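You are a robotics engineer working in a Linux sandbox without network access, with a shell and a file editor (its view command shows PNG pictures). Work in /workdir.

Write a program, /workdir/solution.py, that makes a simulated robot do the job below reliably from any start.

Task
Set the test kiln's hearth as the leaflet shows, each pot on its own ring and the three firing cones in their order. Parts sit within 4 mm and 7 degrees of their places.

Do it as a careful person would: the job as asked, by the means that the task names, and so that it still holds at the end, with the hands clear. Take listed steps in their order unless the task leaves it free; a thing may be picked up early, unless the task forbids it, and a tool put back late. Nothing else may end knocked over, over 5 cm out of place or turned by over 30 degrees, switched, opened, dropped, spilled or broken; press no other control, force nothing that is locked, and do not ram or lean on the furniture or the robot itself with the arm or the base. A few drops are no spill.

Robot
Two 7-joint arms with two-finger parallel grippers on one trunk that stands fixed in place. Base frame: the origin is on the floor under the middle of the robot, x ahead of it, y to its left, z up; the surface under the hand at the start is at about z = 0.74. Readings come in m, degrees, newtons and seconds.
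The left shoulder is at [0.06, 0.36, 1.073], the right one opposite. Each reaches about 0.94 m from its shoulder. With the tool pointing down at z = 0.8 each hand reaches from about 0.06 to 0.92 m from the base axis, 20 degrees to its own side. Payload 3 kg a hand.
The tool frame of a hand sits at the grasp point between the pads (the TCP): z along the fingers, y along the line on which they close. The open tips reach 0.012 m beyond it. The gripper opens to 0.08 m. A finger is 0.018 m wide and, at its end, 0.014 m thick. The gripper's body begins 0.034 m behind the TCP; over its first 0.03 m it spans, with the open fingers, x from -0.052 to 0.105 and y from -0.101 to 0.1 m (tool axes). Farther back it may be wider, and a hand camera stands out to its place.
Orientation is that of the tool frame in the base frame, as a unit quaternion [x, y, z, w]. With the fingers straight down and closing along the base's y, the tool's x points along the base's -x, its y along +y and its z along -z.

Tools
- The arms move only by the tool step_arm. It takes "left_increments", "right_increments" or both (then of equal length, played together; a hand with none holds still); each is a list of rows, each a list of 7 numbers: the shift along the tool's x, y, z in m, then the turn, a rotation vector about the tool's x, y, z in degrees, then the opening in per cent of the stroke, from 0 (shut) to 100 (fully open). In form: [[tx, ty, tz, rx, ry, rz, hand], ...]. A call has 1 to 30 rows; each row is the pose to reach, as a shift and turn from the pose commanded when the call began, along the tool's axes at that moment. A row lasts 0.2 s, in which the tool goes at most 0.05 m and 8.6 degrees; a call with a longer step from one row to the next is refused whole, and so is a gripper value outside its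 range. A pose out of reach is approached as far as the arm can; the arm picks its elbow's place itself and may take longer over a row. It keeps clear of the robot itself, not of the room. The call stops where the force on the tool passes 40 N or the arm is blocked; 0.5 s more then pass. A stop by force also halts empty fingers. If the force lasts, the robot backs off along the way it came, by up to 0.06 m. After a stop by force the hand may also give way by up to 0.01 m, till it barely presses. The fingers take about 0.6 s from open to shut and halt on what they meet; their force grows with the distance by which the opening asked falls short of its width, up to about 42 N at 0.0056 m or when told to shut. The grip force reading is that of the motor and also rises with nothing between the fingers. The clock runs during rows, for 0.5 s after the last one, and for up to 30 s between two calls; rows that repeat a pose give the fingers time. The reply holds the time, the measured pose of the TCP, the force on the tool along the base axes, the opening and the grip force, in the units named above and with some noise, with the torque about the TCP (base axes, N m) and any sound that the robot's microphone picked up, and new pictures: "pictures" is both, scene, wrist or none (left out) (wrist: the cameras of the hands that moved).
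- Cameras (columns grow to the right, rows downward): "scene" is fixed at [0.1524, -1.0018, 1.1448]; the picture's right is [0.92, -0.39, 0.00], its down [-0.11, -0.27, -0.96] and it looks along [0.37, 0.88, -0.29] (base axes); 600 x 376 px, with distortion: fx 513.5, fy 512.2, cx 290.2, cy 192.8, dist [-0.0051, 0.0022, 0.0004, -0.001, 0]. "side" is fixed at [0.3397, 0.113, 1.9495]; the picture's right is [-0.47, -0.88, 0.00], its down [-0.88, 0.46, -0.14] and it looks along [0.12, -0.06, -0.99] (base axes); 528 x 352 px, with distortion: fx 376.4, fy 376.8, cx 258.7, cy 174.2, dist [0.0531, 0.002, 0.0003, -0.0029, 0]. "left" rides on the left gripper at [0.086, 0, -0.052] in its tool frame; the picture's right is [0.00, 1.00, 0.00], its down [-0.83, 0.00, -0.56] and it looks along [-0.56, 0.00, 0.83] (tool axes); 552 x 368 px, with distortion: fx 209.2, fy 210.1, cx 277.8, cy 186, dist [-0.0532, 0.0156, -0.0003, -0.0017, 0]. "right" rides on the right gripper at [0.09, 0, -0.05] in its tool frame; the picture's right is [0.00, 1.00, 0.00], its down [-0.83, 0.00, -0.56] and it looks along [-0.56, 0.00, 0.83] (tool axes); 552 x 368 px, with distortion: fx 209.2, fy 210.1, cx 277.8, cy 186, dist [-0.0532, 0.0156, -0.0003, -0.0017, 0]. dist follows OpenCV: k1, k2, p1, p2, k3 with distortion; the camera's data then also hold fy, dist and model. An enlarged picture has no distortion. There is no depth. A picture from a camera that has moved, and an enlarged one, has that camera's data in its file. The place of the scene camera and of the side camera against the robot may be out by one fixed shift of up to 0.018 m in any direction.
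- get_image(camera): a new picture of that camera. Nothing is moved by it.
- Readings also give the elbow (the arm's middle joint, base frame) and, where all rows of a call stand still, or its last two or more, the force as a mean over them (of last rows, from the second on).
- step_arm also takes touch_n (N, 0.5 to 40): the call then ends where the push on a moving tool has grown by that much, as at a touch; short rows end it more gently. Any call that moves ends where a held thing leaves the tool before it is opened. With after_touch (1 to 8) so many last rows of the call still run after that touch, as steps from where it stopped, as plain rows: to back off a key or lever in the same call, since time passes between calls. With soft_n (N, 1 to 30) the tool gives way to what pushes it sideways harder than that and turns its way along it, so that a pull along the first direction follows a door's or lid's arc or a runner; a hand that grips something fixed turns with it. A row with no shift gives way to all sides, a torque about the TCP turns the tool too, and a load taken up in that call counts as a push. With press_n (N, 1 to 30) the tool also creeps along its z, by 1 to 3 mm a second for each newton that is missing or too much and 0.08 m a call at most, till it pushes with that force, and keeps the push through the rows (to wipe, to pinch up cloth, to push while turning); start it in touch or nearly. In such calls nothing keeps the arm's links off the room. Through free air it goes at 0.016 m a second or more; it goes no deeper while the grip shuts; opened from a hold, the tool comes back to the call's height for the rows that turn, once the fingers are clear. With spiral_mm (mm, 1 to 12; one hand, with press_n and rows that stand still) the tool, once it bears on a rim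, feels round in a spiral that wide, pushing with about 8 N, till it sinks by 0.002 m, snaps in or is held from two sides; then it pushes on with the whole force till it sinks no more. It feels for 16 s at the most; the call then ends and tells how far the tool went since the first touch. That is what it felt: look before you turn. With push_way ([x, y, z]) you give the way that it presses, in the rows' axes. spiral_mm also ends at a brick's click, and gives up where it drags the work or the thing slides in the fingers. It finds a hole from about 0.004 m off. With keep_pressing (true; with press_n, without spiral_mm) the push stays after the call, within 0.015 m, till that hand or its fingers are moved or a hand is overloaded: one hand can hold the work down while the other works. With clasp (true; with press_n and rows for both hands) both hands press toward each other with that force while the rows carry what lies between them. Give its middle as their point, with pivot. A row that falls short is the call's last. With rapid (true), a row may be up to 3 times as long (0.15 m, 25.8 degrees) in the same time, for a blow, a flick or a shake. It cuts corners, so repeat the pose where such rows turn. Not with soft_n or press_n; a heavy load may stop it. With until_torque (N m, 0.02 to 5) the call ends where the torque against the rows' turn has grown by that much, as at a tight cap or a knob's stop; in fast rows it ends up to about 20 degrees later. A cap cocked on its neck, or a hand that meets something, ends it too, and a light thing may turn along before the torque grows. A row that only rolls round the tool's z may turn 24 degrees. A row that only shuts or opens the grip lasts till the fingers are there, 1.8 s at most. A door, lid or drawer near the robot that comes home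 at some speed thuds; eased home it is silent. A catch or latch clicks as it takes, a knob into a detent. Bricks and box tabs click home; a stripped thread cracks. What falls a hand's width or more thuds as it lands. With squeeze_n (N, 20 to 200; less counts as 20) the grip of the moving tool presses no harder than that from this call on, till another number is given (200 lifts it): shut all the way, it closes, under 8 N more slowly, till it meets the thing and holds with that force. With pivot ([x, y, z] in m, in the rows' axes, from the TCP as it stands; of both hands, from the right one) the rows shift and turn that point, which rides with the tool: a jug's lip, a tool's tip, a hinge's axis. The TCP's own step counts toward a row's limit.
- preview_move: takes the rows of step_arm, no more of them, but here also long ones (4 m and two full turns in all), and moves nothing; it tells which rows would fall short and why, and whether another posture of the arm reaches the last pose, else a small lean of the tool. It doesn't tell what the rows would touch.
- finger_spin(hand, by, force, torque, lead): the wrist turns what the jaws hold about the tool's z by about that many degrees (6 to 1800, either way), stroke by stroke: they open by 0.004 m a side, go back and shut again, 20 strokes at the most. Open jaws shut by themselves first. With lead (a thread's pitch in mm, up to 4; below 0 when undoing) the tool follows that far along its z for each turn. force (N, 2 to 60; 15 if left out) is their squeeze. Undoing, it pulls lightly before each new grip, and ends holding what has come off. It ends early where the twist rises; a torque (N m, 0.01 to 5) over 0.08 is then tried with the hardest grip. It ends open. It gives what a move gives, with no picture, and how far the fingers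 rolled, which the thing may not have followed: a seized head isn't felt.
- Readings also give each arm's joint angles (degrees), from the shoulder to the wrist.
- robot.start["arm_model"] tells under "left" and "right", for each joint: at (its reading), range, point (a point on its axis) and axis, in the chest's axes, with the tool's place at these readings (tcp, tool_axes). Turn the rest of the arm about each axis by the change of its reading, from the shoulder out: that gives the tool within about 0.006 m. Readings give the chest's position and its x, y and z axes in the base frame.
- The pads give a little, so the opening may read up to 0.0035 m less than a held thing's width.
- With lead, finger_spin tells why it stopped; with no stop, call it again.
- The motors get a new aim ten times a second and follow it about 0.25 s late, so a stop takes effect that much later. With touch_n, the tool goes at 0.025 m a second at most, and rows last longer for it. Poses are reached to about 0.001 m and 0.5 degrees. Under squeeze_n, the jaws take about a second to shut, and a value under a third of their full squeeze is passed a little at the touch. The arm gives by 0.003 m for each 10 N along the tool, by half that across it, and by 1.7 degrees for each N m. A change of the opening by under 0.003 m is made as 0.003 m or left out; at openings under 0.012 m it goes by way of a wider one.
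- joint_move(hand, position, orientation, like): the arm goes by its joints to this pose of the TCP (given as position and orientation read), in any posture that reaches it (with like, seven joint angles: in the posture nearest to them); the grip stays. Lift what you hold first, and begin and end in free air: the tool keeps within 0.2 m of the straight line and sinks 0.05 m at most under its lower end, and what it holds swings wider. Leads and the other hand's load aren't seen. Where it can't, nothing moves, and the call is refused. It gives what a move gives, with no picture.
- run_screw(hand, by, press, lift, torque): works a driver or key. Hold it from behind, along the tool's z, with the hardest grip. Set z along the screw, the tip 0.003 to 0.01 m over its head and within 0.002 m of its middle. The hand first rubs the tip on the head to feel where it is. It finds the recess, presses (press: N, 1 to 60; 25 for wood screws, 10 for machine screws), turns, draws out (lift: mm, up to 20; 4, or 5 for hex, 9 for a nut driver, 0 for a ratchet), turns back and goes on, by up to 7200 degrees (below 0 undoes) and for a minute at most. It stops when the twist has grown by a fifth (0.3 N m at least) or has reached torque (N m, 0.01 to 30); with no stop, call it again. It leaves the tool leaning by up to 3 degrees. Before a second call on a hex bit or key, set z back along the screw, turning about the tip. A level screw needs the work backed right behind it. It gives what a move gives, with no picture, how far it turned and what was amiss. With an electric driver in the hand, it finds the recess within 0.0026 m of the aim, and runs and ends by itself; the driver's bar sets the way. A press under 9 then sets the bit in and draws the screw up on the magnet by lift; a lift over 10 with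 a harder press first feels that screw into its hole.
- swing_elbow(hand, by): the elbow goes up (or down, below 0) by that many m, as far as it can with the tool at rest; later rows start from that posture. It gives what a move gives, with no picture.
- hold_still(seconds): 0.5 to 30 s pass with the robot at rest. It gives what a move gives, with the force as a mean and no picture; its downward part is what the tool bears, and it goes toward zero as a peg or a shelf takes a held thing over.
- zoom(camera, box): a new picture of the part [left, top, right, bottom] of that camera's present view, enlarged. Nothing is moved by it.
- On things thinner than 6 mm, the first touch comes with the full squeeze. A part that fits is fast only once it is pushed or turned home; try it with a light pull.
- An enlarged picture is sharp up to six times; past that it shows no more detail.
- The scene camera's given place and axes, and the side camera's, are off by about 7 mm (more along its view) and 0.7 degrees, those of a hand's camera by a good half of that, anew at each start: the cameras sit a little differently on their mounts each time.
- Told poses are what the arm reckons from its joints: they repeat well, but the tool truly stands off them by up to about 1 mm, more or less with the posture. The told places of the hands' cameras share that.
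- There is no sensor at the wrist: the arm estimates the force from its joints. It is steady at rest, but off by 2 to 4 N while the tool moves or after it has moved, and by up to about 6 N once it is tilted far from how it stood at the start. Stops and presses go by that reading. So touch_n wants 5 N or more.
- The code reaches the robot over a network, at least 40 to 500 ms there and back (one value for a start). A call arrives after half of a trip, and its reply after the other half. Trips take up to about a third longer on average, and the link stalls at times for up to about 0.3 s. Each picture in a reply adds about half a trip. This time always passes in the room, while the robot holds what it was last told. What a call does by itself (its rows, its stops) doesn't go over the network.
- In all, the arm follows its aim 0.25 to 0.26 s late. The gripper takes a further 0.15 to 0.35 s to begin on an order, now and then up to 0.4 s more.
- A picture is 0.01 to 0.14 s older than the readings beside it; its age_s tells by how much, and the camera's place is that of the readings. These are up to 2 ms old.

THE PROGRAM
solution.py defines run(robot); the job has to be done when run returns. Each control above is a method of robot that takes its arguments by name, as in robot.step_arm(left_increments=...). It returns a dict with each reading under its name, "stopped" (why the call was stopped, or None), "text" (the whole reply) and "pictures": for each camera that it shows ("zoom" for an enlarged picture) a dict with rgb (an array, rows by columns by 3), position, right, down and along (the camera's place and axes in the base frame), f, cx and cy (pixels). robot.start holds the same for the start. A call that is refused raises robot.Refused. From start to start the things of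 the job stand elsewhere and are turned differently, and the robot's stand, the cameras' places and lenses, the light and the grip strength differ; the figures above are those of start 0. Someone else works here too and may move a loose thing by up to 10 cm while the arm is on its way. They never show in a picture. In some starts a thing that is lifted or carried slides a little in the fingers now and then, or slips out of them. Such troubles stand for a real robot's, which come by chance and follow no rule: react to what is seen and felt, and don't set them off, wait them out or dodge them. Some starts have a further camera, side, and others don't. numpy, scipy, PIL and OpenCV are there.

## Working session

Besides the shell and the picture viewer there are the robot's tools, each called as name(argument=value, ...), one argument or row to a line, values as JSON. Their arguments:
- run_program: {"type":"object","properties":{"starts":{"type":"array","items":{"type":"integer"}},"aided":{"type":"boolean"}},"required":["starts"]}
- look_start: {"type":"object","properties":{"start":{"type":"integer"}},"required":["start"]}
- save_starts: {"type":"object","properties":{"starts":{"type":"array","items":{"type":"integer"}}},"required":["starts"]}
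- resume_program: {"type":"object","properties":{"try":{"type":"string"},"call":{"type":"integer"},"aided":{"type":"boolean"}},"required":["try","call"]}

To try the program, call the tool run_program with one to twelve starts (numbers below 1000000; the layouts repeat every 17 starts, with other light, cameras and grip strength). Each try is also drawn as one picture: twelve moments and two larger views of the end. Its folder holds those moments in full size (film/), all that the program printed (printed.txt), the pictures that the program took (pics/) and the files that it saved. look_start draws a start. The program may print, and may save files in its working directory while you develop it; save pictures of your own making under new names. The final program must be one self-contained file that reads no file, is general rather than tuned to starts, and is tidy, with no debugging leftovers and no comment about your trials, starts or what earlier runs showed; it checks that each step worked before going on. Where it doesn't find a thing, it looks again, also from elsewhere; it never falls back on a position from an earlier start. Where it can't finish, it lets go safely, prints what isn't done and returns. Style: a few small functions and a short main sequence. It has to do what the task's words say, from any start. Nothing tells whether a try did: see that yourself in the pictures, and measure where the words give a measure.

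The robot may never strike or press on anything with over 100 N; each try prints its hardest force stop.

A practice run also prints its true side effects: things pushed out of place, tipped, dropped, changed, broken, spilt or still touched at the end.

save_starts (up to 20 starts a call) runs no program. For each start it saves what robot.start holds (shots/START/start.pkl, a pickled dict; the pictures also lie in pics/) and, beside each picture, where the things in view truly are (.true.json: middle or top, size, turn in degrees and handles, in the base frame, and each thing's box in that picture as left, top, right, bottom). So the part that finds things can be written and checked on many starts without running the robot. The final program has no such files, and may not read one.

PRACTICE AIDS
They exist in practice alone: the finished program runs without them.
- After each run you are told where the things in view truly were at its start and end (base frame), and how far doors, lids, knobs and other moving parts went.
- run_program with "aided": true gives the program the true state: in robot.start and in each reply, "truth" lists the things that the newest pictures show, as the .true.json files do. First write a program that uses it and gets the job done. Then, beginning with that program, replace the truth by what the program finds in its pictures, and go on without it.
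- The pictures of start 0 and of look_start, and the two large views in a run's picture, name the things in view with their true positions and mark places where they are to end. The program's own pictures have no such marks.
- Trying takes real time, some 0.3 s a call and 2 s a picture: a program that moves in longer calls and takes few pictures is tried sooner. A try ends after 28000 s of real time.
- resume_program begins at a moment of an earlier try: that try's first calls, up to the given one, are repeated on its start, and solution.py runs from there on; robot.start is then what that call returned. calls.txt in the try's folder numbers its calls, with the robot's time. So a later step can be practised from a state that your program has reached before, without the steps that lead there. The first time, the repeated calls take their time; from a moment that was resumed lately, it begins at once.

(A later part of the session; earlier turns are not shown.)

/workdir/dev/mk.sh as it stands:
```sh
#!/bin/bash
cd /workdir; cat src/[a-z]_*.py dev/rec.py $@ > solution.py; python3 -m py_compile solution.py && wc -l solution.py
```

```bash
cd /workdir && sh dev/mk.sh && wc -l src/*.py solution.py && cat src/a_model.py src/b_vision.py
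```

```text
1501 solution.py
   196 src/a_model.py
   302 src/b_vision.py
   174 src/c_arm.py
   198 src/d_plan.py
    98 src/e_survey.py
   141 src/f_work.py
   286 src/g_parts.py
    13 src/z_main.py
  1501 solution.py
  2909 total
"""Sets the test kiln's hearth: props, pots, shelves, cone holder and cones, in the leaflet's order."""
import itertools
from contextlib import suppress
from dataclasses import dataclass, field, replace

import cv2
import numpy as np
from scipy.ndimage import gaussian_filter1d
from scipy.optimize import least_squares
from scipy.spatial.transform import Rotation

MM = 0.001
BENCH = 0.74
UP = np.array([0.0, 0.0, 1.0])


def turn(axis, degrees):
    return Rotation.from_euler(axis, degrees, degrees=True).as_matrix()


def spin(vector):
    return Rotation.from_rotvec(vector).as_matrix()


def unit(vector):
    return vector / (np.linalg.norm(vector) + 1e-12)


def wrap(angle, period=360):
    return (angle + period / 2) % period - period / 2


def compass(count):
    angles = np.arange(count) * 2 * np.pi / count
    return np.c_[np.cos(angles), np.sin(angles)]


def oblong(half_x, half_y):
    return np.array([(half_x, half_y), (-half_x, half_y), (-half_x, -half_y), (half_x, -half_y)], float)


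def circle(x, y, radius):
    return (x, y) + radius * compass(32)


def border(x, y, half_x, half_y):
    corners = (x, y) + oblong(half_x, half_y)
    return np.concatenate([np.linspace(a, b, 12, endpoint=False) for a, b in zip(corners, np.roll(corners, -1, 0))])


# ---------------------------------------------------------------- the parts

@dataclass(eq=False)
class Shape:
    """A stack of cross-sections (height, scale of the corners, rounding radius), in mm."""
    sections: list
    corners: np.ndarray = field(default_factory=lambda: np.zeros((1, 2)))
    period: int = 0                                # the turn after which it looks the same; 0 if round
    rims: list = field(default_factory=list)       # edges on its top face
    lines: list = field(default_factory=list)      # lines painted on its top face
    holes: list = field(default_factory=list)      # where other parts go into it

    def __post_init__(self):
        ways = compass(48)
        outermost = self.corners[np.argmax(ways @ self.corners.T, 1)]
        self.loops = MM * np.array([np.c_[scale * outermost + radius * ways, np.full(len(ways), z)]
                                    for z, scale, radius in self.sections])
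        self.height, self.flat = self.loops[-1, 0, 2], self.period >= 180
        self.radius = np.linalg.norm(self.loops[..., :2], axis=2).max()

    def on_its_side(self):
        """Its pose when it has fallen over on level ground."""
        points = self.loops.reshape(-1, 3)
        axes = min((turn('y', angle) for angle in np.arange(-100, -80, 0.5)),
                   key=lambda axes: axes[2, 2] * 0.45 * self.height - (points @ axes[2]).min())
        return Pose(-(points @ axes[2]).min() * UP, axes)


def prop_shape(body):
    return Shape([(0, 0, 15), (body - 1.4, 0, 15), (body, 0, 6.5), (body + 13.6, 0, 6.5), (body + 18.7, 0, 4)])


def slab(half_x, half_y, height, period, rims=(), lines=(), holes=()):
    return Shape([(0, 1, 0), (height, 1, 0)], oblong(half_x, half_y), period, rims, lines, holes)


PINS = [(60, -78), (60, 78), (-60, 0)]
BACK_RING, LEFT_RING, RIGHT_RING = RINGS = [(46, 0), (-44, 64), (-44, -64)]
JAR_RING, HOLDER_FRAME = (-22, 50), (0, -40)
CONE_HOLES, CONE_COLOURS = [(0, 26), (0, 0), (0, -26)], ('pink', 'yellow', 'green')
RACK_HOLES = [(0, 46.8), (0, 0), (0, -46.8)]
CONE_FOOT = 5 * MM

RING_LINES = [circle(*ring, 25.2) for ring in RINGS]
SHELF_RIMS = [circle(*pin, 8) for pin in PINS] + [border(0, 0, 82, 100)]
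HEARTH = slab(100, 114, 40, 360, lines=RING_LINES)
MIDDLE_SHELF = slab(82, 100, 8, 360, SHELF_RIMS, RING_LINES)
TOP_SHELF = slab(82, 100, 8, 360, SHELF_RIMS, [circle(*JAR_RING, 25.2), border(*HOLDER_FRAME, 19.45, 41.4)])
HOLDER = slab(16, 39, 18, 180, [circle(*hole, 9.64) for hole in CONE_HOLES] + [border(0, 0, 16, 39)], holes=CONE_HOLES)
RACK = slab(17, 65, 18, 180, [circle(*hole, 10.2) for hole in RACK_HOLES] + [border(0, 0, 17, 65)], holes=RACK_HOLES)
STAND = slab(41, 50, 35, 180)
TALL_PROP, SHORT_PROP = prop_shape(88), prop_shape(60)
BOTTLE = Shape([(0, 9.2, 8.1), (9, 12.4, 6.3), (42.7, 12.4, 6.3), (46, 10.5, 7.7), (62.7, 0, 8.7), (68.2, 0, 8.7),
                (74.7, 0, 10.5), (76, 0, 9.6)], oblong(1, 1), 90)
CUP = Shape([(0, 0, 17.7), (15.5, 0, 23.3), (23, 0, 24.3), (46, 0, 24.9)], rims=[circle(0, 0, 24.9), circle(0, 0, 20.7)])
JAR = Shape([(0, 0, 18.9), (14.3, 0, 23.9), (29.9, 0, 23.9), (38, 0, 20.9)], rims=[circle(0, 0, 17.1)], holes=[(0, 0)])
LID = Shape([(0, 0, 15), (7.2, 0, 15), (7.2, 0, 22.9), (9.5, 0, 22.9), (13, 0, 6.5), (26, 0, 6.5)])
CONE = Shape([(0, 9.2, 0), (60, 3.2, 0)], compass(3), 120)

# Log colour against the bench's blue: (red - green, green - blue, brightness), then the spread of each.
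COLOURS = {
    'bench': ((0.00, 0.00, -0.1), (0.05, 0.05, 0.45)),
    'white': ((0.22, 0.22, 0.2), (0.04, 0.04, 0.60)),
    'brick': ((0.29, 0.30, 0.4), (0.04, 0.04, 0.45)),
    'tan': ((0.31, 0.39, 0.0), (0.06, 0.06, 0.50)),
    'brown': ((0.57, 0.58, -0.5), (0.10, 0.13, 0.45)),
    'black': ((0.50, 0.30, -1.35), (0.12, 0.11, 0.28)),
    'shade': ((0.35, 0.12, -1.9), (0.25, 0.12, 0.25)),
    'green': ((-0.09, 0.42, -0.25), (0.08, 0.12, 0.55)),
    'blue': ((-0.17, -0.22, -0.5), (0.07, 0.07, 0.50)),
    'red': ((1.10, 0.45, -1.0), (0.22, 0.15, 0.55)),
    'yellow': ((0.44, 1.00, -0.5), (0.12, 0.25, 0.65)),
    'pink': ((0.62, 0.13, -0.15), (0.12, 0.07, 0.40)),
}
ALSO_LOOKS = {'tan': {'brick': 0.6}, 'brick': {'tan': 0.6}, 'white': {'brick': 0.3}, 'black': {'shade': 0.8},
              'brown': {'black': 0.4, 'shade': 0.4}, 'red': {'shade': 0.5, 'black': 0.2}, 'yellow': {'shade': 0.4}}


@dataclass(eq=False)
class Pose:
    at: np.ndarray = field(default_factory=lambda: np.zeros(3))
    axes: np.ndarray = field(default_factory=lambda: np.eye(3))

    def __matmul__(self, other):
        return Pose(self.world(other.at), self.axes @ other.axes)

    def __add__(self, shift):
        return Pose(self.at + shift, self.axes)

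    def inverse(self):
        return Pose(-self.at @ self.axes, self.axes.T)

    def world(self, points):
        return self.at + points @ self.axes.T

    @property
    def upright(self):
        return self.axes[2, 2] > 0.97

    @property
    def fallen(self):
        return self.axes[2, 2] < 0.6

    @property
    def yaw(self):
        return np.degrees(np.arctan2(self.axes[1, 0], self.axes[0, 0]))


@dataclass(eq=False)
class Thing(Pose):
    """A part; its place is the middle of its underside."""
    name: str = ''
    shape: Shape = None
    colour: str = ''

    @property
    def middle(self):
        return self.spot((0, 0), self.shape.height / 2)

    @property
    def shelf(self):
        return self.shape in (MIDDLE_SHELF, TOP_SHELF)

    @property
    def points(self):
        return self.world(self.shape.loops.reshape(-1, 3))

    def spot(self, xy, z=None):
        """A point given in mm on its top face (or at the height z), in the base frame."""
        return self.world(np.array([xy[0] * MM, xy[1] * MM, self.shape.height if z is None else z]))

    def moved(self, pose):
        return Thing(pose.at, pose.axes, self.name, self.shape, self.colour)

    def set(self, pose):
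        self.at, self.axes = pose.at, pose.axes


def part(name, shape, colour):
    return Thing(name=name, shape=shape, colour=colour)


def turned(axis, degrees):
    return Pose(axes=turn(axis, degrees))


# ---------------------------------------------------------------- seeing

SEARCH_YAWS = {0: [0], 90: range(0, 90, 15), 120: range(0, 120, 15), 180: range(-90, 90, 6), 360: range(-45, 46, 3)}


@dataclass
class Lens:
    """What is learnt about a hand's camera, for all its pictures."""
    mount: np.ndarray = field(default_factory=lambda: np.zeros(9))         # its shift and turn, and its arm's offset
    bench: np.ndarray = None                                               # the tone in which it shows the bench


class View:
    """A hand camera's picture."""

    def __init__(self, picture, lens, hand_parts):
        self.picture, self.lens, self.mount, self.hand_parts = picture, lens, lens.mount, hand_parts
        u, _, v = np.linalg.svd(np.array([picture['right'], picture['down'], picture['along']], float).T)
        self.told_axes = u @ v
        self.rgb = cv2.GaussianBlur(picture['rgb'].astype(np.float32), (0, 0), 0.7)
        self.likeness = {}

    @property
    def eye(self):
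        return self.picture['position'] + self.told_axes @ self.mount[:3] + self.mount[6:]

    def project(self, points):
        local = (points - self.eye) @ (self.told_axes @ spin(self.mount[3:6]))
        x, y = (np.clip(local[..., k] / np.maximum(local[..., 2], 1e-3), -4, 4) for k in (0, 1))
        k1, k2, p1, p2, _ = self.picture.get('dist', [0] * 5)
        r = np.minimum(x * x + y * y, 3)
        gain = 1 + k1 * r + k2 * r * r
        x, y = x * gain + 2 * p1 * x * y + p2 * (r + 2 * x * x), y * gain + p1 * (r + 2 * y * y) + 2 * p2 * x * y
        f = self.picture['f']
        return np.stack([self.picture['cx'] + f * x, self.picture['cy'] + self.picture.get('fy', f) * y], -1)

    def scale(self, point):
        """Pixels per metre at that point."""
        return self.picture['f'] / max((point - self.eye) @ self.told_axes[:, 2], 0.02)

    def clear(self, things=()):
        """1 where neither the hand nor one of these things is in the way."""
        mask = np.ones(self.rgb.shape[:2], np.float32)
        for solid in self.hand_parts + [thing.world(pair) for thing in things for pair in frusta(thing.shape)]:
            cv2.fillConvexPoly(mask, cv2.convexHull(self.project(solid).round().astype(np.int32)), 0)
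        return cv2.erode(mask, np.ones((3, 3)))

    def like(self, colour):
        """How likely each pixel is to have that colour."""
        if not self.likeness:
            r, g, b = np.log(self.rgb + 12).transpose(2, 0, 1)
            tone = np.dstack([r - g, g - b, (r + g + b) / 3])
            if self.lens.bench is None:
                blueness = -tone[..., 0] - tone[..., 1]
                self.lens.bench = np.median(tone[np.abs(blueness - np.percentile(blueness, 92)) < 0.05], 0)
            tone -= self.lens.bench
            odds = {name: np.exp(-0.5 * (((tone - mean) / spread) ** 2).sum(2)) for name, (mean, spread) in COLOURS.items()}
            total = sum(odds.values()) + 1e-3
            for name, value in odds.items():
                value = value + sum(weight * odds[other] for other, weight in ALSO_LOOKS.get(name, {}).items())
                self.likeness[name] = (value / total).astype(np.float32)
            line = cv2.morphologyEx(g, cv2.MORPH_BLACKHAT, np.ones((7, 7)))
            self.likeness['line'] = np.clip(line / 0.15, 0, 1)
        return self.likeness[colour]

    def coloured(self, thing, colour, known):
        """The share of that colour in the picture where the thing should be; nan if it is mostly out of sight."""
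        hiding = [other for other in known if hides(other, thing, self)]
        shown = self.clear(hiding) - self.clear(hiding + [thing])
        whole = cv2.contourArea(cv2.convexHull(self.project(thing.points).astype(np.float32)))
        return (self.like(colour) * shown).sum() / shown.sum() if shown.sum() > 0.4 * whole + 30 else np.nan


def frusta(shape):
    return [np.r_[low, high] for low, high in zip(shape.loops, shape.loops[1:])]


def sample(image, pixels):
    return cv2.remap(image, pixels.astype(np.float32), None, cv2.INTER_LINEAR)


def plan_view(views, masks, colour, grid, z):
    """The views laid over each other on the plane at height z: the colour's summed likeness and the number of views."""
    points = np.dstack([grid, np.full(grid.shape[:2], z)])
    total = sum(sample(np.dstack([view.like(colour) * mask, mask]), view.project(points)) for view, mask in zip(views, masks))
    return total[..., 0], total[..., 1]


def cuts(thing):
    """Level cuts through the thing: the height of each and its outline about the thing's place."""
    loops = thing.shape.loops
    ends = thing.world(np.concatenate([loops[:-1], loops[1:]], 1).reshape(-1, 3))
    starts = thing.world(np.concatenate([loops[1:], np.roll(loops[1:], 1, 1)], 1).reshape(-1, 3))
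    low, high = np.sort([starts[:, 2], ends[:, 2]], 0)
    shares = [0.999] if thing.shape.flat else [0.3, 0.55] if thing.fallen else [0.08, 0.3, 0.5, 0.72, 0.94]
    for z in low.min() + (high.max() - low.min()) * np.array(shares):
        a, b = (points[(low < z) & (z <= high)] for points in (starts, ends))
        crossings = a + (b - a) * ((z - a[:, 2]) / (b - a)[:, 2])[:, None]
        yield z, cv2.convexHull((crossings - thing.at)[:, :2].astype(np.float32))[:, 0]


def stencils(thing, cut, yaw, cell, half):
    """Patterns (colour, sign, cells) that the thing leaves in the plan view at the height of that cut."""
    def drawn(loops, width):
        cells = np.zeros((2 * half + 1,) * 2, np.float32)
        for loop in loops:
            corners = [(16 * (half + (loop @ turn('z', yaw)[:2, :2].T)[:, ::-1] / cell)).round().astype(np.int32)]
            cv2.polylines(cells, corners, True, 1, width, shift=4) if width else cv2.fillPoly(cells, corners, 1, shift=4)
        return cells
    shape, inside = thing.shape, drawn([cut], 0)
    around = cv2.dilate(inside, cv2.getStructuringElement(cv2.MORPH_ELLIPSE, (int(0.016 / cell) | 1,) * 2)) - inside
    if shape in (HOLDER, RACK):
        holes = drawn([MM * rim for rim in shape.rims[:3]], 0)
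        return [(thing.colour, 1, inside - holes), (thing.colour, -0.5, around), (thing.colour, -0.5, holes)]
    patterns = [(thing.colour, 1, inside), (thing.colour, -0.7, around)]
    if shape.lines:
        patterns += [('line', 2, drawn([MM * line for line in shape.lines], 2)), ('line', -2, inside)]
    return patterns


def search(thing, views, span, known=(), cell=0.003):
    """Slides and turns the thing on its level, within span. Returns where it best explains the views' colours."""
    levels, foot = list(cuts(thing)), thing.points[:, 2].min()
    masks = [view.clear([other for other in known if other.points[:, 2].max() > foot + 0.002]) for view in views]
    half = int((max(np.linalg.norm(cut, axis=1).max() for _, cut in levels) + 0.012) / cell)
    xs, ys = (thing.at[k] + cell * np.arange(-n, n + 1) for k, n in enumerate((np.array(span) / cell).astype(int) + half))
    grid = np.stack(np.meshgrid(xs, ys, indexing='ij'), -1)
    places = grid[half:-half, half:-half]
    places = np.dstack([places, np.full(places.shape[:2], thing.at[2])])
    yaws = SEARCH_YAWS[thing.shape.period] if thing.upright else range(0, 360, 12)
    scores = np.zeros((len(yaws), *places.shape[:2]))
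    for z, cut in levels:
        plans = {colour: plan_view(views, masks, colour, grid, z) for colour in [thing.colour] + ['line'] * bool(thing.shape.lines)}
        for k, yaw in enumerate(yaws):
            for colour, sign, cells in stencils(thing, cut, yaw, cell, half):
                likeness, seen = (cv2.matchTemplate(layer, cells / cells.sum(), cv2.TM_CCORR) for layer in plans[colour])
                scores[k] += sign * likeness / (seen + 0.15) / len(levels)
    for other in known:
        scores[:, gaps(places + 0.003 * UP, other) < 0.002] = -1
    found = []
    while len(found) < 5 and scores.max() > (0.45 * found[0][0] if found else 0.03):
        k, i, j = np.unravel_index(scores.argmax(), scores.shape)
        found.append((scores[k, i, j], thing.moved(Pose(places[i, j], turn('z', yaws[k]) @ thing.axes))))
        scores[:, np.linalg.norm(places - places[i, j], axis=2) < 0.016] = -1
    return found


def find(thing, poses, views, span, known=()):
    """Sets the thing to where colours and edges show it, resting as in one of the poses and within span of it.
    Returns whether there is such a place."""
    guesses = sorted((guess for pose in poses for guess in search(thing.moved(pose), views, span, known)), key=lambda g: -g[0])
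    best = 0
    for score, guess in guesses[:8]:
        share = fit(guess, views, leeway(guess) if guess.upright else (5, 5, 2, 7, 7, 12), known)
        if share > 0.5 and share + 0.7 * score > best:
            best = share + 0.7 * score
            thing.set(guess)
    return best


def leeway(thing):
    """How far a resting thing may be off where it is expected: shifts in mm, then turns in degrees."""
    return (5, 5, 0, 0, 0, 10 * bool(thing.shape.period or not thing.upright))


def gaps(points, thing):
    """How far each point is from the thing and from the space under it."""
    local = (points - thing.at) @ thing.axes
    corner = np.abs(thing.shape.loops[..., :2]).max((0, 1))
    if thing.shape.flat:
        aside = np.linalg.norm(np.maximum(np.abs(local[..., :2]) - corner, 0), axis=-1)
    else:
        aside = np.maximum(np.linalg.norm(local[..., :2], axis=-1) - thing.shape.radius, 0)
    return np.hypot(aside, np.maximum(local[..., 2] - thing.shape.height, 0))


def outline(thing, view):
    """Points of the thing (in its own frame) that lie on its silhouette, with the picture's normals there."""
    solids = frusta(thing.shape)
    step = min(view.scale(thing.at) * 0.002 * (1 + 20 * thing.shape.radius), 25)
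    hulls, points, normals, owners = [], [], [], []
    for k, solid in enumerate(solids):
        pixels = view.project(thing.world(solid)).astype(np.float32)
        order = cv2.convexHull(pixels, returnPoints=False)[:, 0]
        order = np.r_[order, order[0]]
        hulls.append(pixels[order])
        sides = np.diff(hulls[-1], axis=0)
        run = np.r_[0, np.cumsum(np.linalg.norm(sides, axis=1))]
        stops = np.arange(step / 2, run[-1], step)
        side = sides[np.searchsorted(run, stops) - 1]
        points.append(np.stack([np.interp(stops, run, solid[order, axis]) for axis in range(3)], 1))
        normals.append(np.c_[side[:, 1], -side[:, 0]] / np.linalg.norm(side, axis=1)[:, None])
        owners += [k] * len(stops)
    points, normals = np.concatenate(points), np.concatenate(normals)
    pixels = view.project(thing.world(points)) + 0.5 * normals
    shown = [all(k == owner or cv2.pointPolygonTest(hull, tuple(pixel), False) < 0 for k, hull in enumerate(hulls))
             for pixel, owner in zip(pixels, owners)]
    return points[shown], normals[shown]


def features(thing, view):
    """Silhouette, rims and painted lines: points in the thing's frame, normals in the picture, and which are lines."""
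    shape = thing.shape
    found = [] if shape.flat else [(*outline(thing, view), False)]
    for loops, painted in ((shape.rims, False), (shape.lines, True)):
        for loop in loops:
            points = np.c_[MM * loop, np.full(len(loop), shape.height)]
            pixels = view.project(thing.world(points))
            along = np.roll(pixels, -1, 0) - np.roll(pixels, 1, 0)
            found.append((points, np.c_[along[:, 1], -along[:, 0]] / (np.linalg.norm(along, axis=1)[:, None] + 1e-9), painted))
    return (np.concatenate([f[0] for f in found]), np.concatenate([f[1] for f in found]),
            np.concatenate([np.full(len(f[0]), f[2]) for f in found]))


class Trace:
    """How strongly the picture shows an edge or a line at each offset across each of a thing's features."""

    def __init__(self, thing, view, mask, reach):
        points, normals, painted = features(thing, view)
        pixels = view.project(thing.world(points))
        seen = sample(mask, pixels[None])[0] > 0.99
        self.view, self.points, self.normals, self.pixels = view, points[seen], normals[seen], pixels[seen]
        self.scale = view.scale(thing.world(points.mean(0)))
        self.offsets = np.arange(-1, 1.001, 1 / 40) * (reach + 4 / self.scale)
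        self.strength = np.zeros((seen.sum(), len(self.offsets)))
        if seen.any():
            colours = sample(view.rgb, self.pixels[:, None] + self.scale * self.offsets[:, None] * self.normals[:, None])
            pitch = self.offsets[1] - self.offsets[0]
            blur = max(0.8 / self.scale, reach / 12)
            slope = gaussian_filter1d(colours, blur / pitch, axis=1, order=1) * blur / pitch
            grey = slope.mean(2, keepdims=True)
            edge = np.linalg.norm(grey + 2.5 * (slope - grey), axis=2)
            blur = max(blur, 0.0007) / pitch
            line = gaussian_filter1d(colours[..., 1], blur, axis=1) - gaussian_filter1d(colours[..., 1], 2.5 * blur, axis=1)
            contrast = np.where(painted[seen, None], np.maximum(-line, 0), edge) / (colours.mean((1, 2))[:, None] + 30)
            self.strength = contrast / (contrast + 0.05)

    def shifts(self, thing):
        """How far each feature has moved across itself, in metres, if the thing is there."""
        return ((self.view.project(thing.world(self.points)) - self.pixels) * self.normals).sum(1) / self.scale

    def score(self, shifts):
        index = np.rint((shifts - self.offsets[0]) / (self.offsets[1] - self.offsets[0])).astype(int)
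        return self.strength[np.arange(len(self.points)), np.clip(index, 0, len(self.offsets) - 1)].sum(-1)

    def peaks(self):
        """The offset of the strongest near edge of each feature, and its strength."""
        rows = np.arange(len(self.points))
        crest = (self.strength > np.roll(self.strength, 1, 1)) & (self.strength >= np.roll(self.strength, -1, 1))
        merit = (self.strength * crest * np.exp(-2 * (self.offsets / self.offsets[-1]) ** 2))[:, 1:-1]
        k = merit.argmax(1) + 1
        before, top, after = (self.strength[rows, k + j] for j in (-1, 0, 1))
        between = np.clip(0.5 * (before - after) / np.minimum(before - 2 * top + after, -1e-9), -1, 1)
        return self.offsets[k] + between * (self.offsets[1] - self.offsets[0]), top * crest[rows, k]


def nudged(thing, twist, frame):
    """The thing after a small shift and turn in that frame."""
    return thing.moved(frame @ Pose(twist[:3], spin(twist[3:])) @ frame.inverse() @ thing)


def fit(thing, views, play, known=(), frame=None):
    """Lays the thing's edges on those in the views. play bounds the shift (mm) and turn (degrees) about the
    frame's axes. Returns the share of its features that were found."""
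    frame = frame or Pose(thing.middle)
    play = np.r_[MM * np.array(play[:3], float), np.radians(play[3:])]
    masks = [view.clear([other for other in known if hides(other, thing, view)]) for view in views]
    draws = np.random.default_rng(0).uniform(-1, 1, (3000, 6))
    lever = thing.shape.radius if thing.upright else thing.shape.height / 2
    state, share = np.zeros(6), 0
    for width in (1, 0.3, 0.1, 0, 0, 0):
        here = nudged(thing, state * play, frame)
        reach = max(1.2 * width * (play[:3].max() + play[3:].max() * lever), 0.001)
        traces = [trace for trace in (Trace(here, view, mask, reach) for view, mask in zip(views, masks)) if len(trace.points)]
        if sum(len(trace.points) for trace in traces) < 12:
            return 0
        slopes = [np.array([trace.shifts(nudged(thing, (state + 0.01 * unit) * play, frame)) for unit in np.eye(6)]) / 0.01
                  for trace in traces]
        if width:
            tries = width * draws
            scores = sum(trace.score(tries @ slope) for trace, slope in zip(traces, slopes))
            state = state + tries[np.argmax(scores * (1 - 0.03 * ((state + tries) ** 2 * (play > 0)).sum(1)))]
            continue
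        offsets, strength = (np.concatenate(part) for part in zip(*(trace.peaks() for trace in traces)))
        noise = np.concatenate([np.full(len(trace.points), 0.0002 + 0.3 / trace.scale) for trace in traces])
        slope, step = np.concatenate(slopes, 1).T / noise[:, None], np.zeros(6)
        for _ in range(5):
            misfit = offsets / noise - slope @ step
            weights = strength / (1 + misfit ** 2)
            step = np.linalg.solve(slope.T * weights @ slope + 4 * np.eye(6), slope.T * weights @ (offsets / noise) - 4 * state)
        state, share = state + step, np.mean((np.abs(misfit) < 2) & (strength > 0.25))
    thing.set(nudged(thing, state * play, frame))
    return share


def hides(other, thing, view):
    """Whether the other thing may stand between the camera and the thing."""
    nearer = np.linalg.norm((other.at - view.eye)[:2]) < np.linalg.norm((thing.at - view.eye)[:2]) + 0.02
    own, its = thing.points[:, 2], other.points[:, 2]
    return its.min() > max(own.max() - 0.015, own.min() + 0.002) or (nearer and its.max() > own.min() + 0.02)
```

```bash
cd /workdir && cat src/c_arm.py src/d_plan.py
```

```text
# ---------------------------------------------------------------- moving

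DOWN = np.diag([-1.0, 1.0, -1.0])
SIDES = {'left': 1, 'right': -1}
WIDE_OPEN = 0.08
UPPER_ARM, FOREARM = 0.327, 0.393


class Trouble(Exception):
    """A step did not work."""


class Blocked(Trouble):
    """An arm met something on its way."""

    def __init__(self, arm, why):
        super().__init__(f'the {arm.side} arm was stopped: {why}')
        self.arm, self.pose = arm, arm.pose


class Lost(Trouble):
    """A part is not where it was thought to be."""

    def __init__(self, thing, how):
        super().__init__(f'the {thing.name} {how}')
        self.thing = thing


def pointing(at, yaw=0, lean=0):
    """A tool pose with the fingers down, turned by yaw and leaning toward that yaw."""
    return Pose(np.array(at, float), turn('z', yaw) @ turn('y', -lean) @ DOWN)


def block(xs, ys, zs):
    return MM * np.array(list(itertools.product(xs, ys, zs)), float)


def hand_outline(opening):
    """Convex solids in the tool frame that cover what a hand's camera sees of its own hand."""
    half = opening / 2 / MM
    solids = [block((-30, 30), (-104, 104), (-44, -34))]
    for s in (1, -1):
        solids.append(block((-10, 10), (s * (half - 1), s * (half + 16)), (-7, 13)))
        solids.append(np.r_[block((-11, 11), (s * (half + 3), s * (half + 18)), [-6]),
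                            block((-13, 13), (s * half, s * (half + 29)), (-36, -22))])
    return solids


class Arm:
    def __init__(self, robot, side):
        self.robot, self.side, self.sign = robot, side, SIDES[side]
        self.reading = robot.start
        self.shoulder = np.array(robot.start['chest position']) + robot.start['arm_model'][side]['point'][0]
        self.grip, self.load = WIDE_OPEN, None
        self.lens = Lens()
        camera, back = robot.start['pictures'][side], self.pose.inverse()
        self.camera = dict(camera, position=back.world(np.array(camera['position'])),
                           **{key: back.axes @ camera[key] for key in ('right', 'down', 'along')})

    @property
    def pose(self):
        return Pose(self.reading[self.side + '_position'] + self.lens.mount[6:],
                    Rotation.from_quat(self.reading[self.side + '_orientation']).as_matrix())

    @property
    def opening(self):
        return self.reading[self.side + '_opening']

    def bearing(self, at):
        return np.degrees(np.arctan2(*(at - self.shoulder)[1::-1]))

    def forearm(self, pose):
        """With the tool at this pose and the elbow up: the wrist joint's place, the way back along the forearm,
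        and the way to the side on which the forearm runs past the wrist."""
        along = pose.axes[:, 2]
        flange = pose.at - 0.207 * along
        back = direct = unit(self.shoulder - flange)
        for _ in range(2):
            way = back + 0.3 * direct
            inward = unit(way - way @ along * along)
            wrist = flange + 0.088 * inward
            line, span = unit(self.shoulder - wrist), np.linalg.norm(self.shoulder - wrist)
            rise = np.arccos(min((span ** 2 + FOREARM ** 2 - UPPER_ARM ** 2) / (2 * span * FOREARM), 1)) + 0.21
            back = np.cos(rise) * line + np.sin(rise) * unit(UP - line[2] * line)
        return wrist, back, self.sign * np.cross(inward, along)

    def stretch(self, pose):
        """The distance from shoulder to wrist."""
        return np.linalg.norm(self.forearm(pose)[0] - self.shoulder)

    def unwound(self, pose):
        """The pose as (x, y, z, tilt about x, tilt about y, yaw), the yaw counted within the wrist's range."""
        axis = np.cross(pose.axes[:, 2], UP)
        tilt = unit(axis) * np.arctan2(np.linalg.norm(axis), -pose.axes[2, 2])
        ahead = spin(-tilt) @ -pose.axes[:, 0]
        middle = self.bearing(pose.at) - 45 * self.sign
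        return np.r_[pose.at, np.degrees(tilt[:2]), middle + wrap(np.degrees(np.arctan2(ahead[1], ahead[0])) - middle)]

    def between(self, start, end, step):
        """Poses from start to end, at most step (m) apart and turning the way that the wrist allows."""
        a, b = self.unwound(start), self.unwound(end)
        count = int(max(np.linalg.norm((b - a)[:3]) / step, (np.linalg.norm((b - a)[3:5]) + abs(b - a)[5]) / min(7, 300 * step)))
        return [Pose(x[:3], spin(np.r_[np.radians(x[3:5]), 0]) @ turn('z', x[5]) @ DOWN) for x in np.linspace(a, b, count + 2)[1:]]

    def rows(self, poses, grips):
        steps = [self.pose.inverse() @ pose for pose in poses]
        return {self.side + '_increments': [
            [*step.at.tolist(), *Rotation.from_matrix(step.axes).as_rotvec(degrees=True).tolist(), min(float(grip) / 0.0008, 100)]
            for step, grip in zip(steps, grips)]}

    def follow(self, poses, grips, **options):
        """Runs through the poses, one a row, with the load following. Only a touch that is felt for may end it early."""
        for first in range(0, len(poses), 24):
            start, self.grip = self.pose, grips[first:first + 24][-1]
            self.reading = self.robot.step_arm(**self.rows(poses[first:first + 24], grips[first:]), **options)
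            stopped, load = self.reading['stopped'] or '', self.load
            if load:
                load.set(self.pose @ start.inverse() @ load)
                if self.opening < 0.002 or 'left the tool' in stopped:
                    self.load = None
                    raise Lost(load, 'slipped from the fingers')
            if stopped and 'touch_n' not in options:
                raise Blocked(self, stopped)
            if stopped:
                return

    def go(self, *stops, grip=None, step=0.04, **options):
        """Goes in straight lines through the stops."""
        path = [self.pose]
        for stop in stops:
            path += self.between(path[-1], stop, step)
        self.follow(path[1:] + path[-1:], [self.grip if grip is None else grip] * len(path), **options)

    def settle(self, pose, within):
        """Comes down to the pose, again from a little higher while the hand ends up beside it."""
        for _ in range(4):
            self.go(pose + 0.005 * UP, pose, step=0.004)
            if np.linalg.norm((self.pose.at - pose.at)[:2]) < within:
                return

    def straighten(self):
        """Brings the elbow back into the upright plane through the hand, which stays where it is."""
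        joints, bearing = self.reading[self.side + '_joint angles'], self.bearing(self.pose.at)
        if max(abs(joints[2]), abs(joints[4])) > 7:
            like = [-self.sign * bearing, -27, 0, 145, 0, 62, self.sign * (self.unwound(self.pose)[5] - bearing)]
            self.reading = self.robot.joint_move(hand=self.side, position=self.reading[self.side + '_position'],
                                                 orientation=self.reading[self.side + '_orientation'], like=like)

    def set_grip(self, opening, **options):
        self.load = None
        self.follow([self.pose] * 3, [opening] * 3, **options)

    def can_reach(self, *stops):
        path = [self.pose]
        for stop in stops:
            path += self.between(path[-1], stop, 0.04)[::-12][::-1]
        try:
            return 'short' not in self.robot.preview_move(**self.rows(path[1:], [self.grip] * len(path)))['text']
        except self.robot.Refused:
            return True

    def look(self, at=None, radius=None):
        """A picture from this hand; enlarged, if given a place and the radius to be shown around it."""
        hand = [self.pose.world(solid) for solid in hand_outline(self.opening)]
        if at is None:
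            return View(self.robot.get_image(camera=self.side)['pictures'][self.side], self.lens, hand)
        own, local = View(self.camera, self.lens, []), self.pose.inverse().world(at)
        size = np.array(self.camera['rgb'].shape[1::-1])
        half = size / 2 * np.clip(2 * radius * own.scale(local) / size[1], 1 / 6, 1)
        middle = np.clip(own.project(local), half, size - half)
        box = [int(edge) for edge in np.r_[middle - half, middle + half]]
        return View(self.robot.zoom(camera=self.side, box=box)['pictures']['zoom'], self.lens, hand)


# ---------------------------------------------------------------- keeping clear

CELL, CORNER, CELLS = 0.0025, np.array([0.05, -1.0]), (560, 800)
MARGINS = {0.003: np.inf, 0.006: 4, 0.010: 2, 0.016: 1}           # the cost of coming that close to something


def shell(xs, ys, zs):
    points = block(xs, ys, zs)
    return points[((points == points.min(0)) | (points == points.max(0))).any(1)]


BALL = np.array([(*(np.cos(rise) * way), np.sin(rise)) for rise in np.radians([-80, -60, -40, -20, 0]) for way in compass(14)])
FOREARM_BALLS = MM * np.array([(0, -5, 66), (0, 40, 66), (0, 80, 66), (50, 82, 58), (100, 82, 55), (150, 70, 60),
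                               (200, 35, 72), (250, 0, 75)])        # back from the wrist, aside, radius
PALM = np.r_[shell((-26, -13, 0, 13, 26), range(-90, 91, 9), (-34, -48, -62, -78, -95)),
             block((-24, -12, 0, 12, 24), (-101, 101), (-40, -52, -66, -80)),
             shell((-53, -40), (-16, -5, 5, 16), (-42, -55, -70)),
             block(range(36, 80, 9), (-6, 6), [-50]),
             shell(range(76, 117, 10), (-19, -6, 6, 19), range(-78, -35, 14)),
             [(*(0.058 * way), z) for way in compass(28) for z in np.arange(-0.26, -0.115, 0.02)]]


def finger_points(opening):
    half = opening / 2 / MM
    return np.concatenate([block((-9, -3, 3, 9), s * (half + np.array(ys)), [z]) for s in (1, -1) for z, ys in (
        (12, (0, 7, 14)), (4, (0, 15)), (-4, (0, 16)), (-12, (6, 21)), (-20, (10, 19, 27)), (-28, (10, 27)))])


def arm_points(arm, pose):
    """Points on the palm, the wrist and the underside of the forearm."""
    wrist, back, aside = arm.forearm(pose)
    balls = wrist + FOREARM_BALLS[:, :2] @ (back, aside)
    return np.r_[pose.world(PALM), (balls[:, None] + FOREARM_BALLS[:, 2, None, None] * BALL).reshape(-1, 3)]


def surface(thing):
    """Points all over the thing, for clearance."""
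    low, high = thing.shape.loops.min((0, 1)), thing.shape.loops.max((0, 1))
    underside = [(x, y, 0) for x in np.linspace(low[0], high[0], 12) for y in np.linspace(low[1], high[1], 14)]
    return np.r_[thing.points, thing.world(np.array(underside))]


def disc(radius, cell=CELL):
    return cv2.getStructuringElement(cv2.MORPH_ELLIPSE, (2 * round(radius / cell) + 1,) * 2)


class Relief:
    """The heights of the room and of the things in it, widened by each of the margins."""

    def __init__(self, room, things):
        heights = np.zeros(CELLS, np.float32)
        for solid in sorted((thing.world(pair) for thing in things for pair in frusta(thing.shape)), key=lambda s: s[:, 2].max()):
            corners = (16 * (solid[:, :2] - CORNER)[:, ::-1] / CELL).round().astype(np.int32)
            cv2.fillConvexPoly(heights, cv2.convexHull(corners), solid[:, 2].max(), shift=4)
        self.widened = {margin: cv2.dilate(np.maximum(heights, room), disc(margin - CELL / 2)) for margin in MARGINS}

    def depth(self, points, margin):
        """How far the deepest of the points lies under the relief."""
        i, j = np.clip(np.rint((points[:, :2] - CORNER) / CELL), 0, np.array(CELLS) - 1).astype(int).T
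        return (self.widened[margin][i, j] - points[:, 2]).max()

    def cost(self, arm, pose, opening):
        """How awkward the pose is for the arm; infinite if it is out of reach or touches something."""
        stretch, wound = arm.stretch(pose), arm.unwound(pose)
        twist = abs(wound[5] - arm.bearing(pose.at) + 45 * arm.sign) + 0.6 * min(np.linalg.norm(wound[3:5]), 45)
        if stretch > 0.712 or twist > 150:
            return np.inf
        body, fingers = arm_points(arm, pose), pose.world(finger_points(opening))
        cost = 100 * max(stretch - 0.68, 0) + 2 * max(stretch - 0.5, 0) + 0.03 * max(twist - 110, 0) + 0.002 * twist
        for points, headroom in ((body, 1), (fingers, 0)):
            cost += next((price for margin, price in MARGINS.items() if self.depth(points, margin) > -headroom * margin - 0.001), 0)
        return cost


# ---------------------------------------------------------------- choosing grasps

@dataclass
class Grip:
    tips: float                    # height of the finger tips on the part
    width: float                   # of the part there
    spare: float                   # how much wider the fingers open to take it
    yaws: tuple = (0,)             # of the hand against the part
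    centre: tuple = (0, 0)         # between the fingers
    cost: float = 0


ANY_SIDE = tuple(range(0, 90, 15))
GRIPS = {
    TALL_PROP: [Grip(0.066, 0.030, 0.022)],
    SHORT_PROP: [Grip(0.038, 0.030, 0.022), Grip(0.046, 0.030, 0.012, cost=3)],
    BOTTLE: [Grip(0.062, 0.018, 0.022, ANY_SIDE), Grip(0.066, 0.018, 0.014, ANY_SIDE, cost=3)],
    CUP: [Grip(0.028, 0.048, 0.018), Grip(0.034, 0.048, 0.010, cost=3)],
    JAR: [Grip(0.012, 0.047, 0.018), Grip(0.019, 0.047, 0.010, cost=3)],
    LID: [Grip(0.0145, 0.013, 0.022)],
    HOLDER: [Grip(0.005, 0.0315, 0.018, (90,)), Grip(0.009, 0.078, 0.002, cost=9),
             *(Grip(0.009, 0.0315, 0.010, (90,), (0, y), 2 + 100 * abs(y)) for y in (0, 0.022, -0.022))],
    CONE: [Grip(0.027, 0.0084, 0.012, (90, 270), (0.0014, 0)), Grip(0.039, 0.0072, 0.012, (90, 270), (0.0012, 0), 3)],
}
FALLEN_GRIPS = {
    TALL_PROP: [Grip(0.056, 0.030, 0.016)],
    SHORT_PROP: [Grip(0.037, 0.030, 0.016)],
    BOTTLE: [Grip(0.031, 0.037, 0.016)],
    CUP: [Grip(0.027, 0.048, 0.016)],
    CONE: [Grip(0.032, 0.007, 0.016, centre=(0.0095, 0))],
}
LEANS, SIDE_LEANS = (0, 8, -12, 16, 24, -24, 32, -36, 40), (-64, -68, -72, -76)
ENGAGES = {TALL_PROP: 0.012, SHORT_PROP: 0.011, LID: 0.007, CONE: 0.013}        # how far it slides onto a pin or into a hole


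@dataclass
class Plan:
    cost: float
    arm: Arm
    grip: Grip
    pick: Pose             # the tool in the part's frame when it is taken
    place: Pose            # the tool in the goal's frame when it is let go


def holding(grip, yaw, lean):
    """The tool in the part's frame, with the middle of the pads on the part's axis."""
    tool = pointing((*grip.centre, grip.tips + 0.0085 * (np.cos(np.radians(lean)) + abs(np.sin(np.radians(lean))))), yaw, lean)
    return tool + -0.0035 * tool.axes[:, 2]


def plans(arms, relief, thing, goal):
    """The ways to take the thing and set it on the goal, best first. A fallen thing is taken from the side."""
    found = []
    alike = [turned('z', angle) for angle in range(0, 360, thing.shape.period or 15)]
    grips, leans = (FALLEN_GRIPS[thing.shape], SIDE_LEANS) if thing.fallen else (GRIPS[thing.shape], LEANS)
    for grip, lean, arm in itertools.product(grips, leans, arms):
        awkward = grip.cost + 0.08 * abs(lean - leans[0]) + 0.5 * (lean < 0)
        if sum(plan.cost < awkward for plan in found) > 3:
            continue
        for yaw in grip.yaws:
            holds = [same @ holding(grip, yaw, lean) for same in alike]
            picks = [relief.cost(arm, thing @ hold, grip.width + grip.spare) for hold in (holds[:1] if thing.fallen else holds)]
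            if min(picks) < np.inf:
                places = [relief.cost(arm, goal @ hold, grip.width + min(grip.spare, 0.012)) for hold in holds]
                if min(places) < np.inf:
                    found.append(Plan(awkward + min(picks) + min(places), arm, grip, holds[np.argmin(picks)], holds[np.argmin(places)]))
    return sorted(found, key=lambda plan: plan.cost)


@dataclass
class ShelfPlan:
    cost: float
    arm: Arm
    slant: float           # of the fingers, away from the robot
    hold: Pose             # the tool in the shelf's frame
    lane: np.ndarray = None        # points that the hand and the shelf sweep over


def hinged(y, degrees):
    """A turn about the line along x that runs through this y."""
    return Pose(np.array([0, y, 0])) @ turned('x', degrees) @ Pose(np.array([0, -y, 0]))


def shelf_holding(side, slant, offset):
    """The tool in a shelf's frame: level, with the finger tips 22 mm in from the edge at that side."""
    axes = turn('x', -90 * side) @ turn('y', -slant) @ DOWN
    return Pose(np.array([offset, side * 0.078, 0.004]) - 0.012 * axes[:, 2], axes)


def levering(shelf, plan):
    """Tool poses and openings that bring one finger under the shelf's edge and lever it up on its stand."""
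    side, steeper, path = plan.arm.sign, 0.16 * plan.slant, []
    for lifted, slope, opening, back in ((0, 42, 0.08, 0.045), (0, 42, 0.08, 0), (5, 38, 0.066, 0), (10, 33, 0.047, 0),
                                         (15, 28, 0.03, 0), (21, 22, 0.016, 0)):
        early = 1 - lifted / 21
        tool = plan.hold + (0, -side * (0.007 - MM * steeper * early), opening / 2 - 0.004) + -back * plan.hold.axes[:, 2]
        path.append((shelf @ hinged(-0.05 * side, side * lifted) @ hinged(0.1 * side, side * (slope + steeper * early - lifted)) @ tool, opening))
    return path


def landing(goal, side):
    """The shelf resting on the far prop, its held edge still a little high so that the palm clears the hearth."""
    return goal @ hinged(-0.078 * side, 3.5 * side)


def leaving(goal, plan):
    """Tool poses and openings that let the shelf down and draw the fingers off it."""
    side = plan.arm.sign
    tilted = goal @ hinged(0.1 * side, 12 * side) @ plan.hold + 0.008 * UP
    return [(pose, 0.038) for pose in (landing(goal, side) @ plan.hold, tilted, tilted + -0.035 * tilted.axes[:, 2])]


def shelf_plans(arm, room, things, shelf, goal):
    """The ways to take the shelf by its outer edge and lay it on the goal, best first."""
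    relief, found = Relief(np.where(room > BENCH + 0.01, room, 0), things), []
    for slant, offset in itertools.product((0, 10, 18, 26, 34, 42), (-0.008, 0.004, 0.016)):
        plan = ShelfPlan(0.1 * slant + 50 * abs(offset - 0.004), arm, slant, shelf_holding(arm.sign, slant, offset))
        paths = levering(shelf, plan), leaving(goal, plan)
        plan.cost += sum(max(relief.cost(arm, pose, opening) for pose, opening in path) for path in paths)
        if plan.cost < np.inf:
            swept = [np.r_[arm_points(arm, pose), pose.world(finger_points(opening))] for pose, opening in sum(paths, [])]
            plan.lane = np.concatenate(swept + [shelf.world(block(range(-87, 88, 6), range(-110, 111, 10), [-25]))])
            found.append(plan)
    return sorted(found, key=lambda plan: plan.cost)
```

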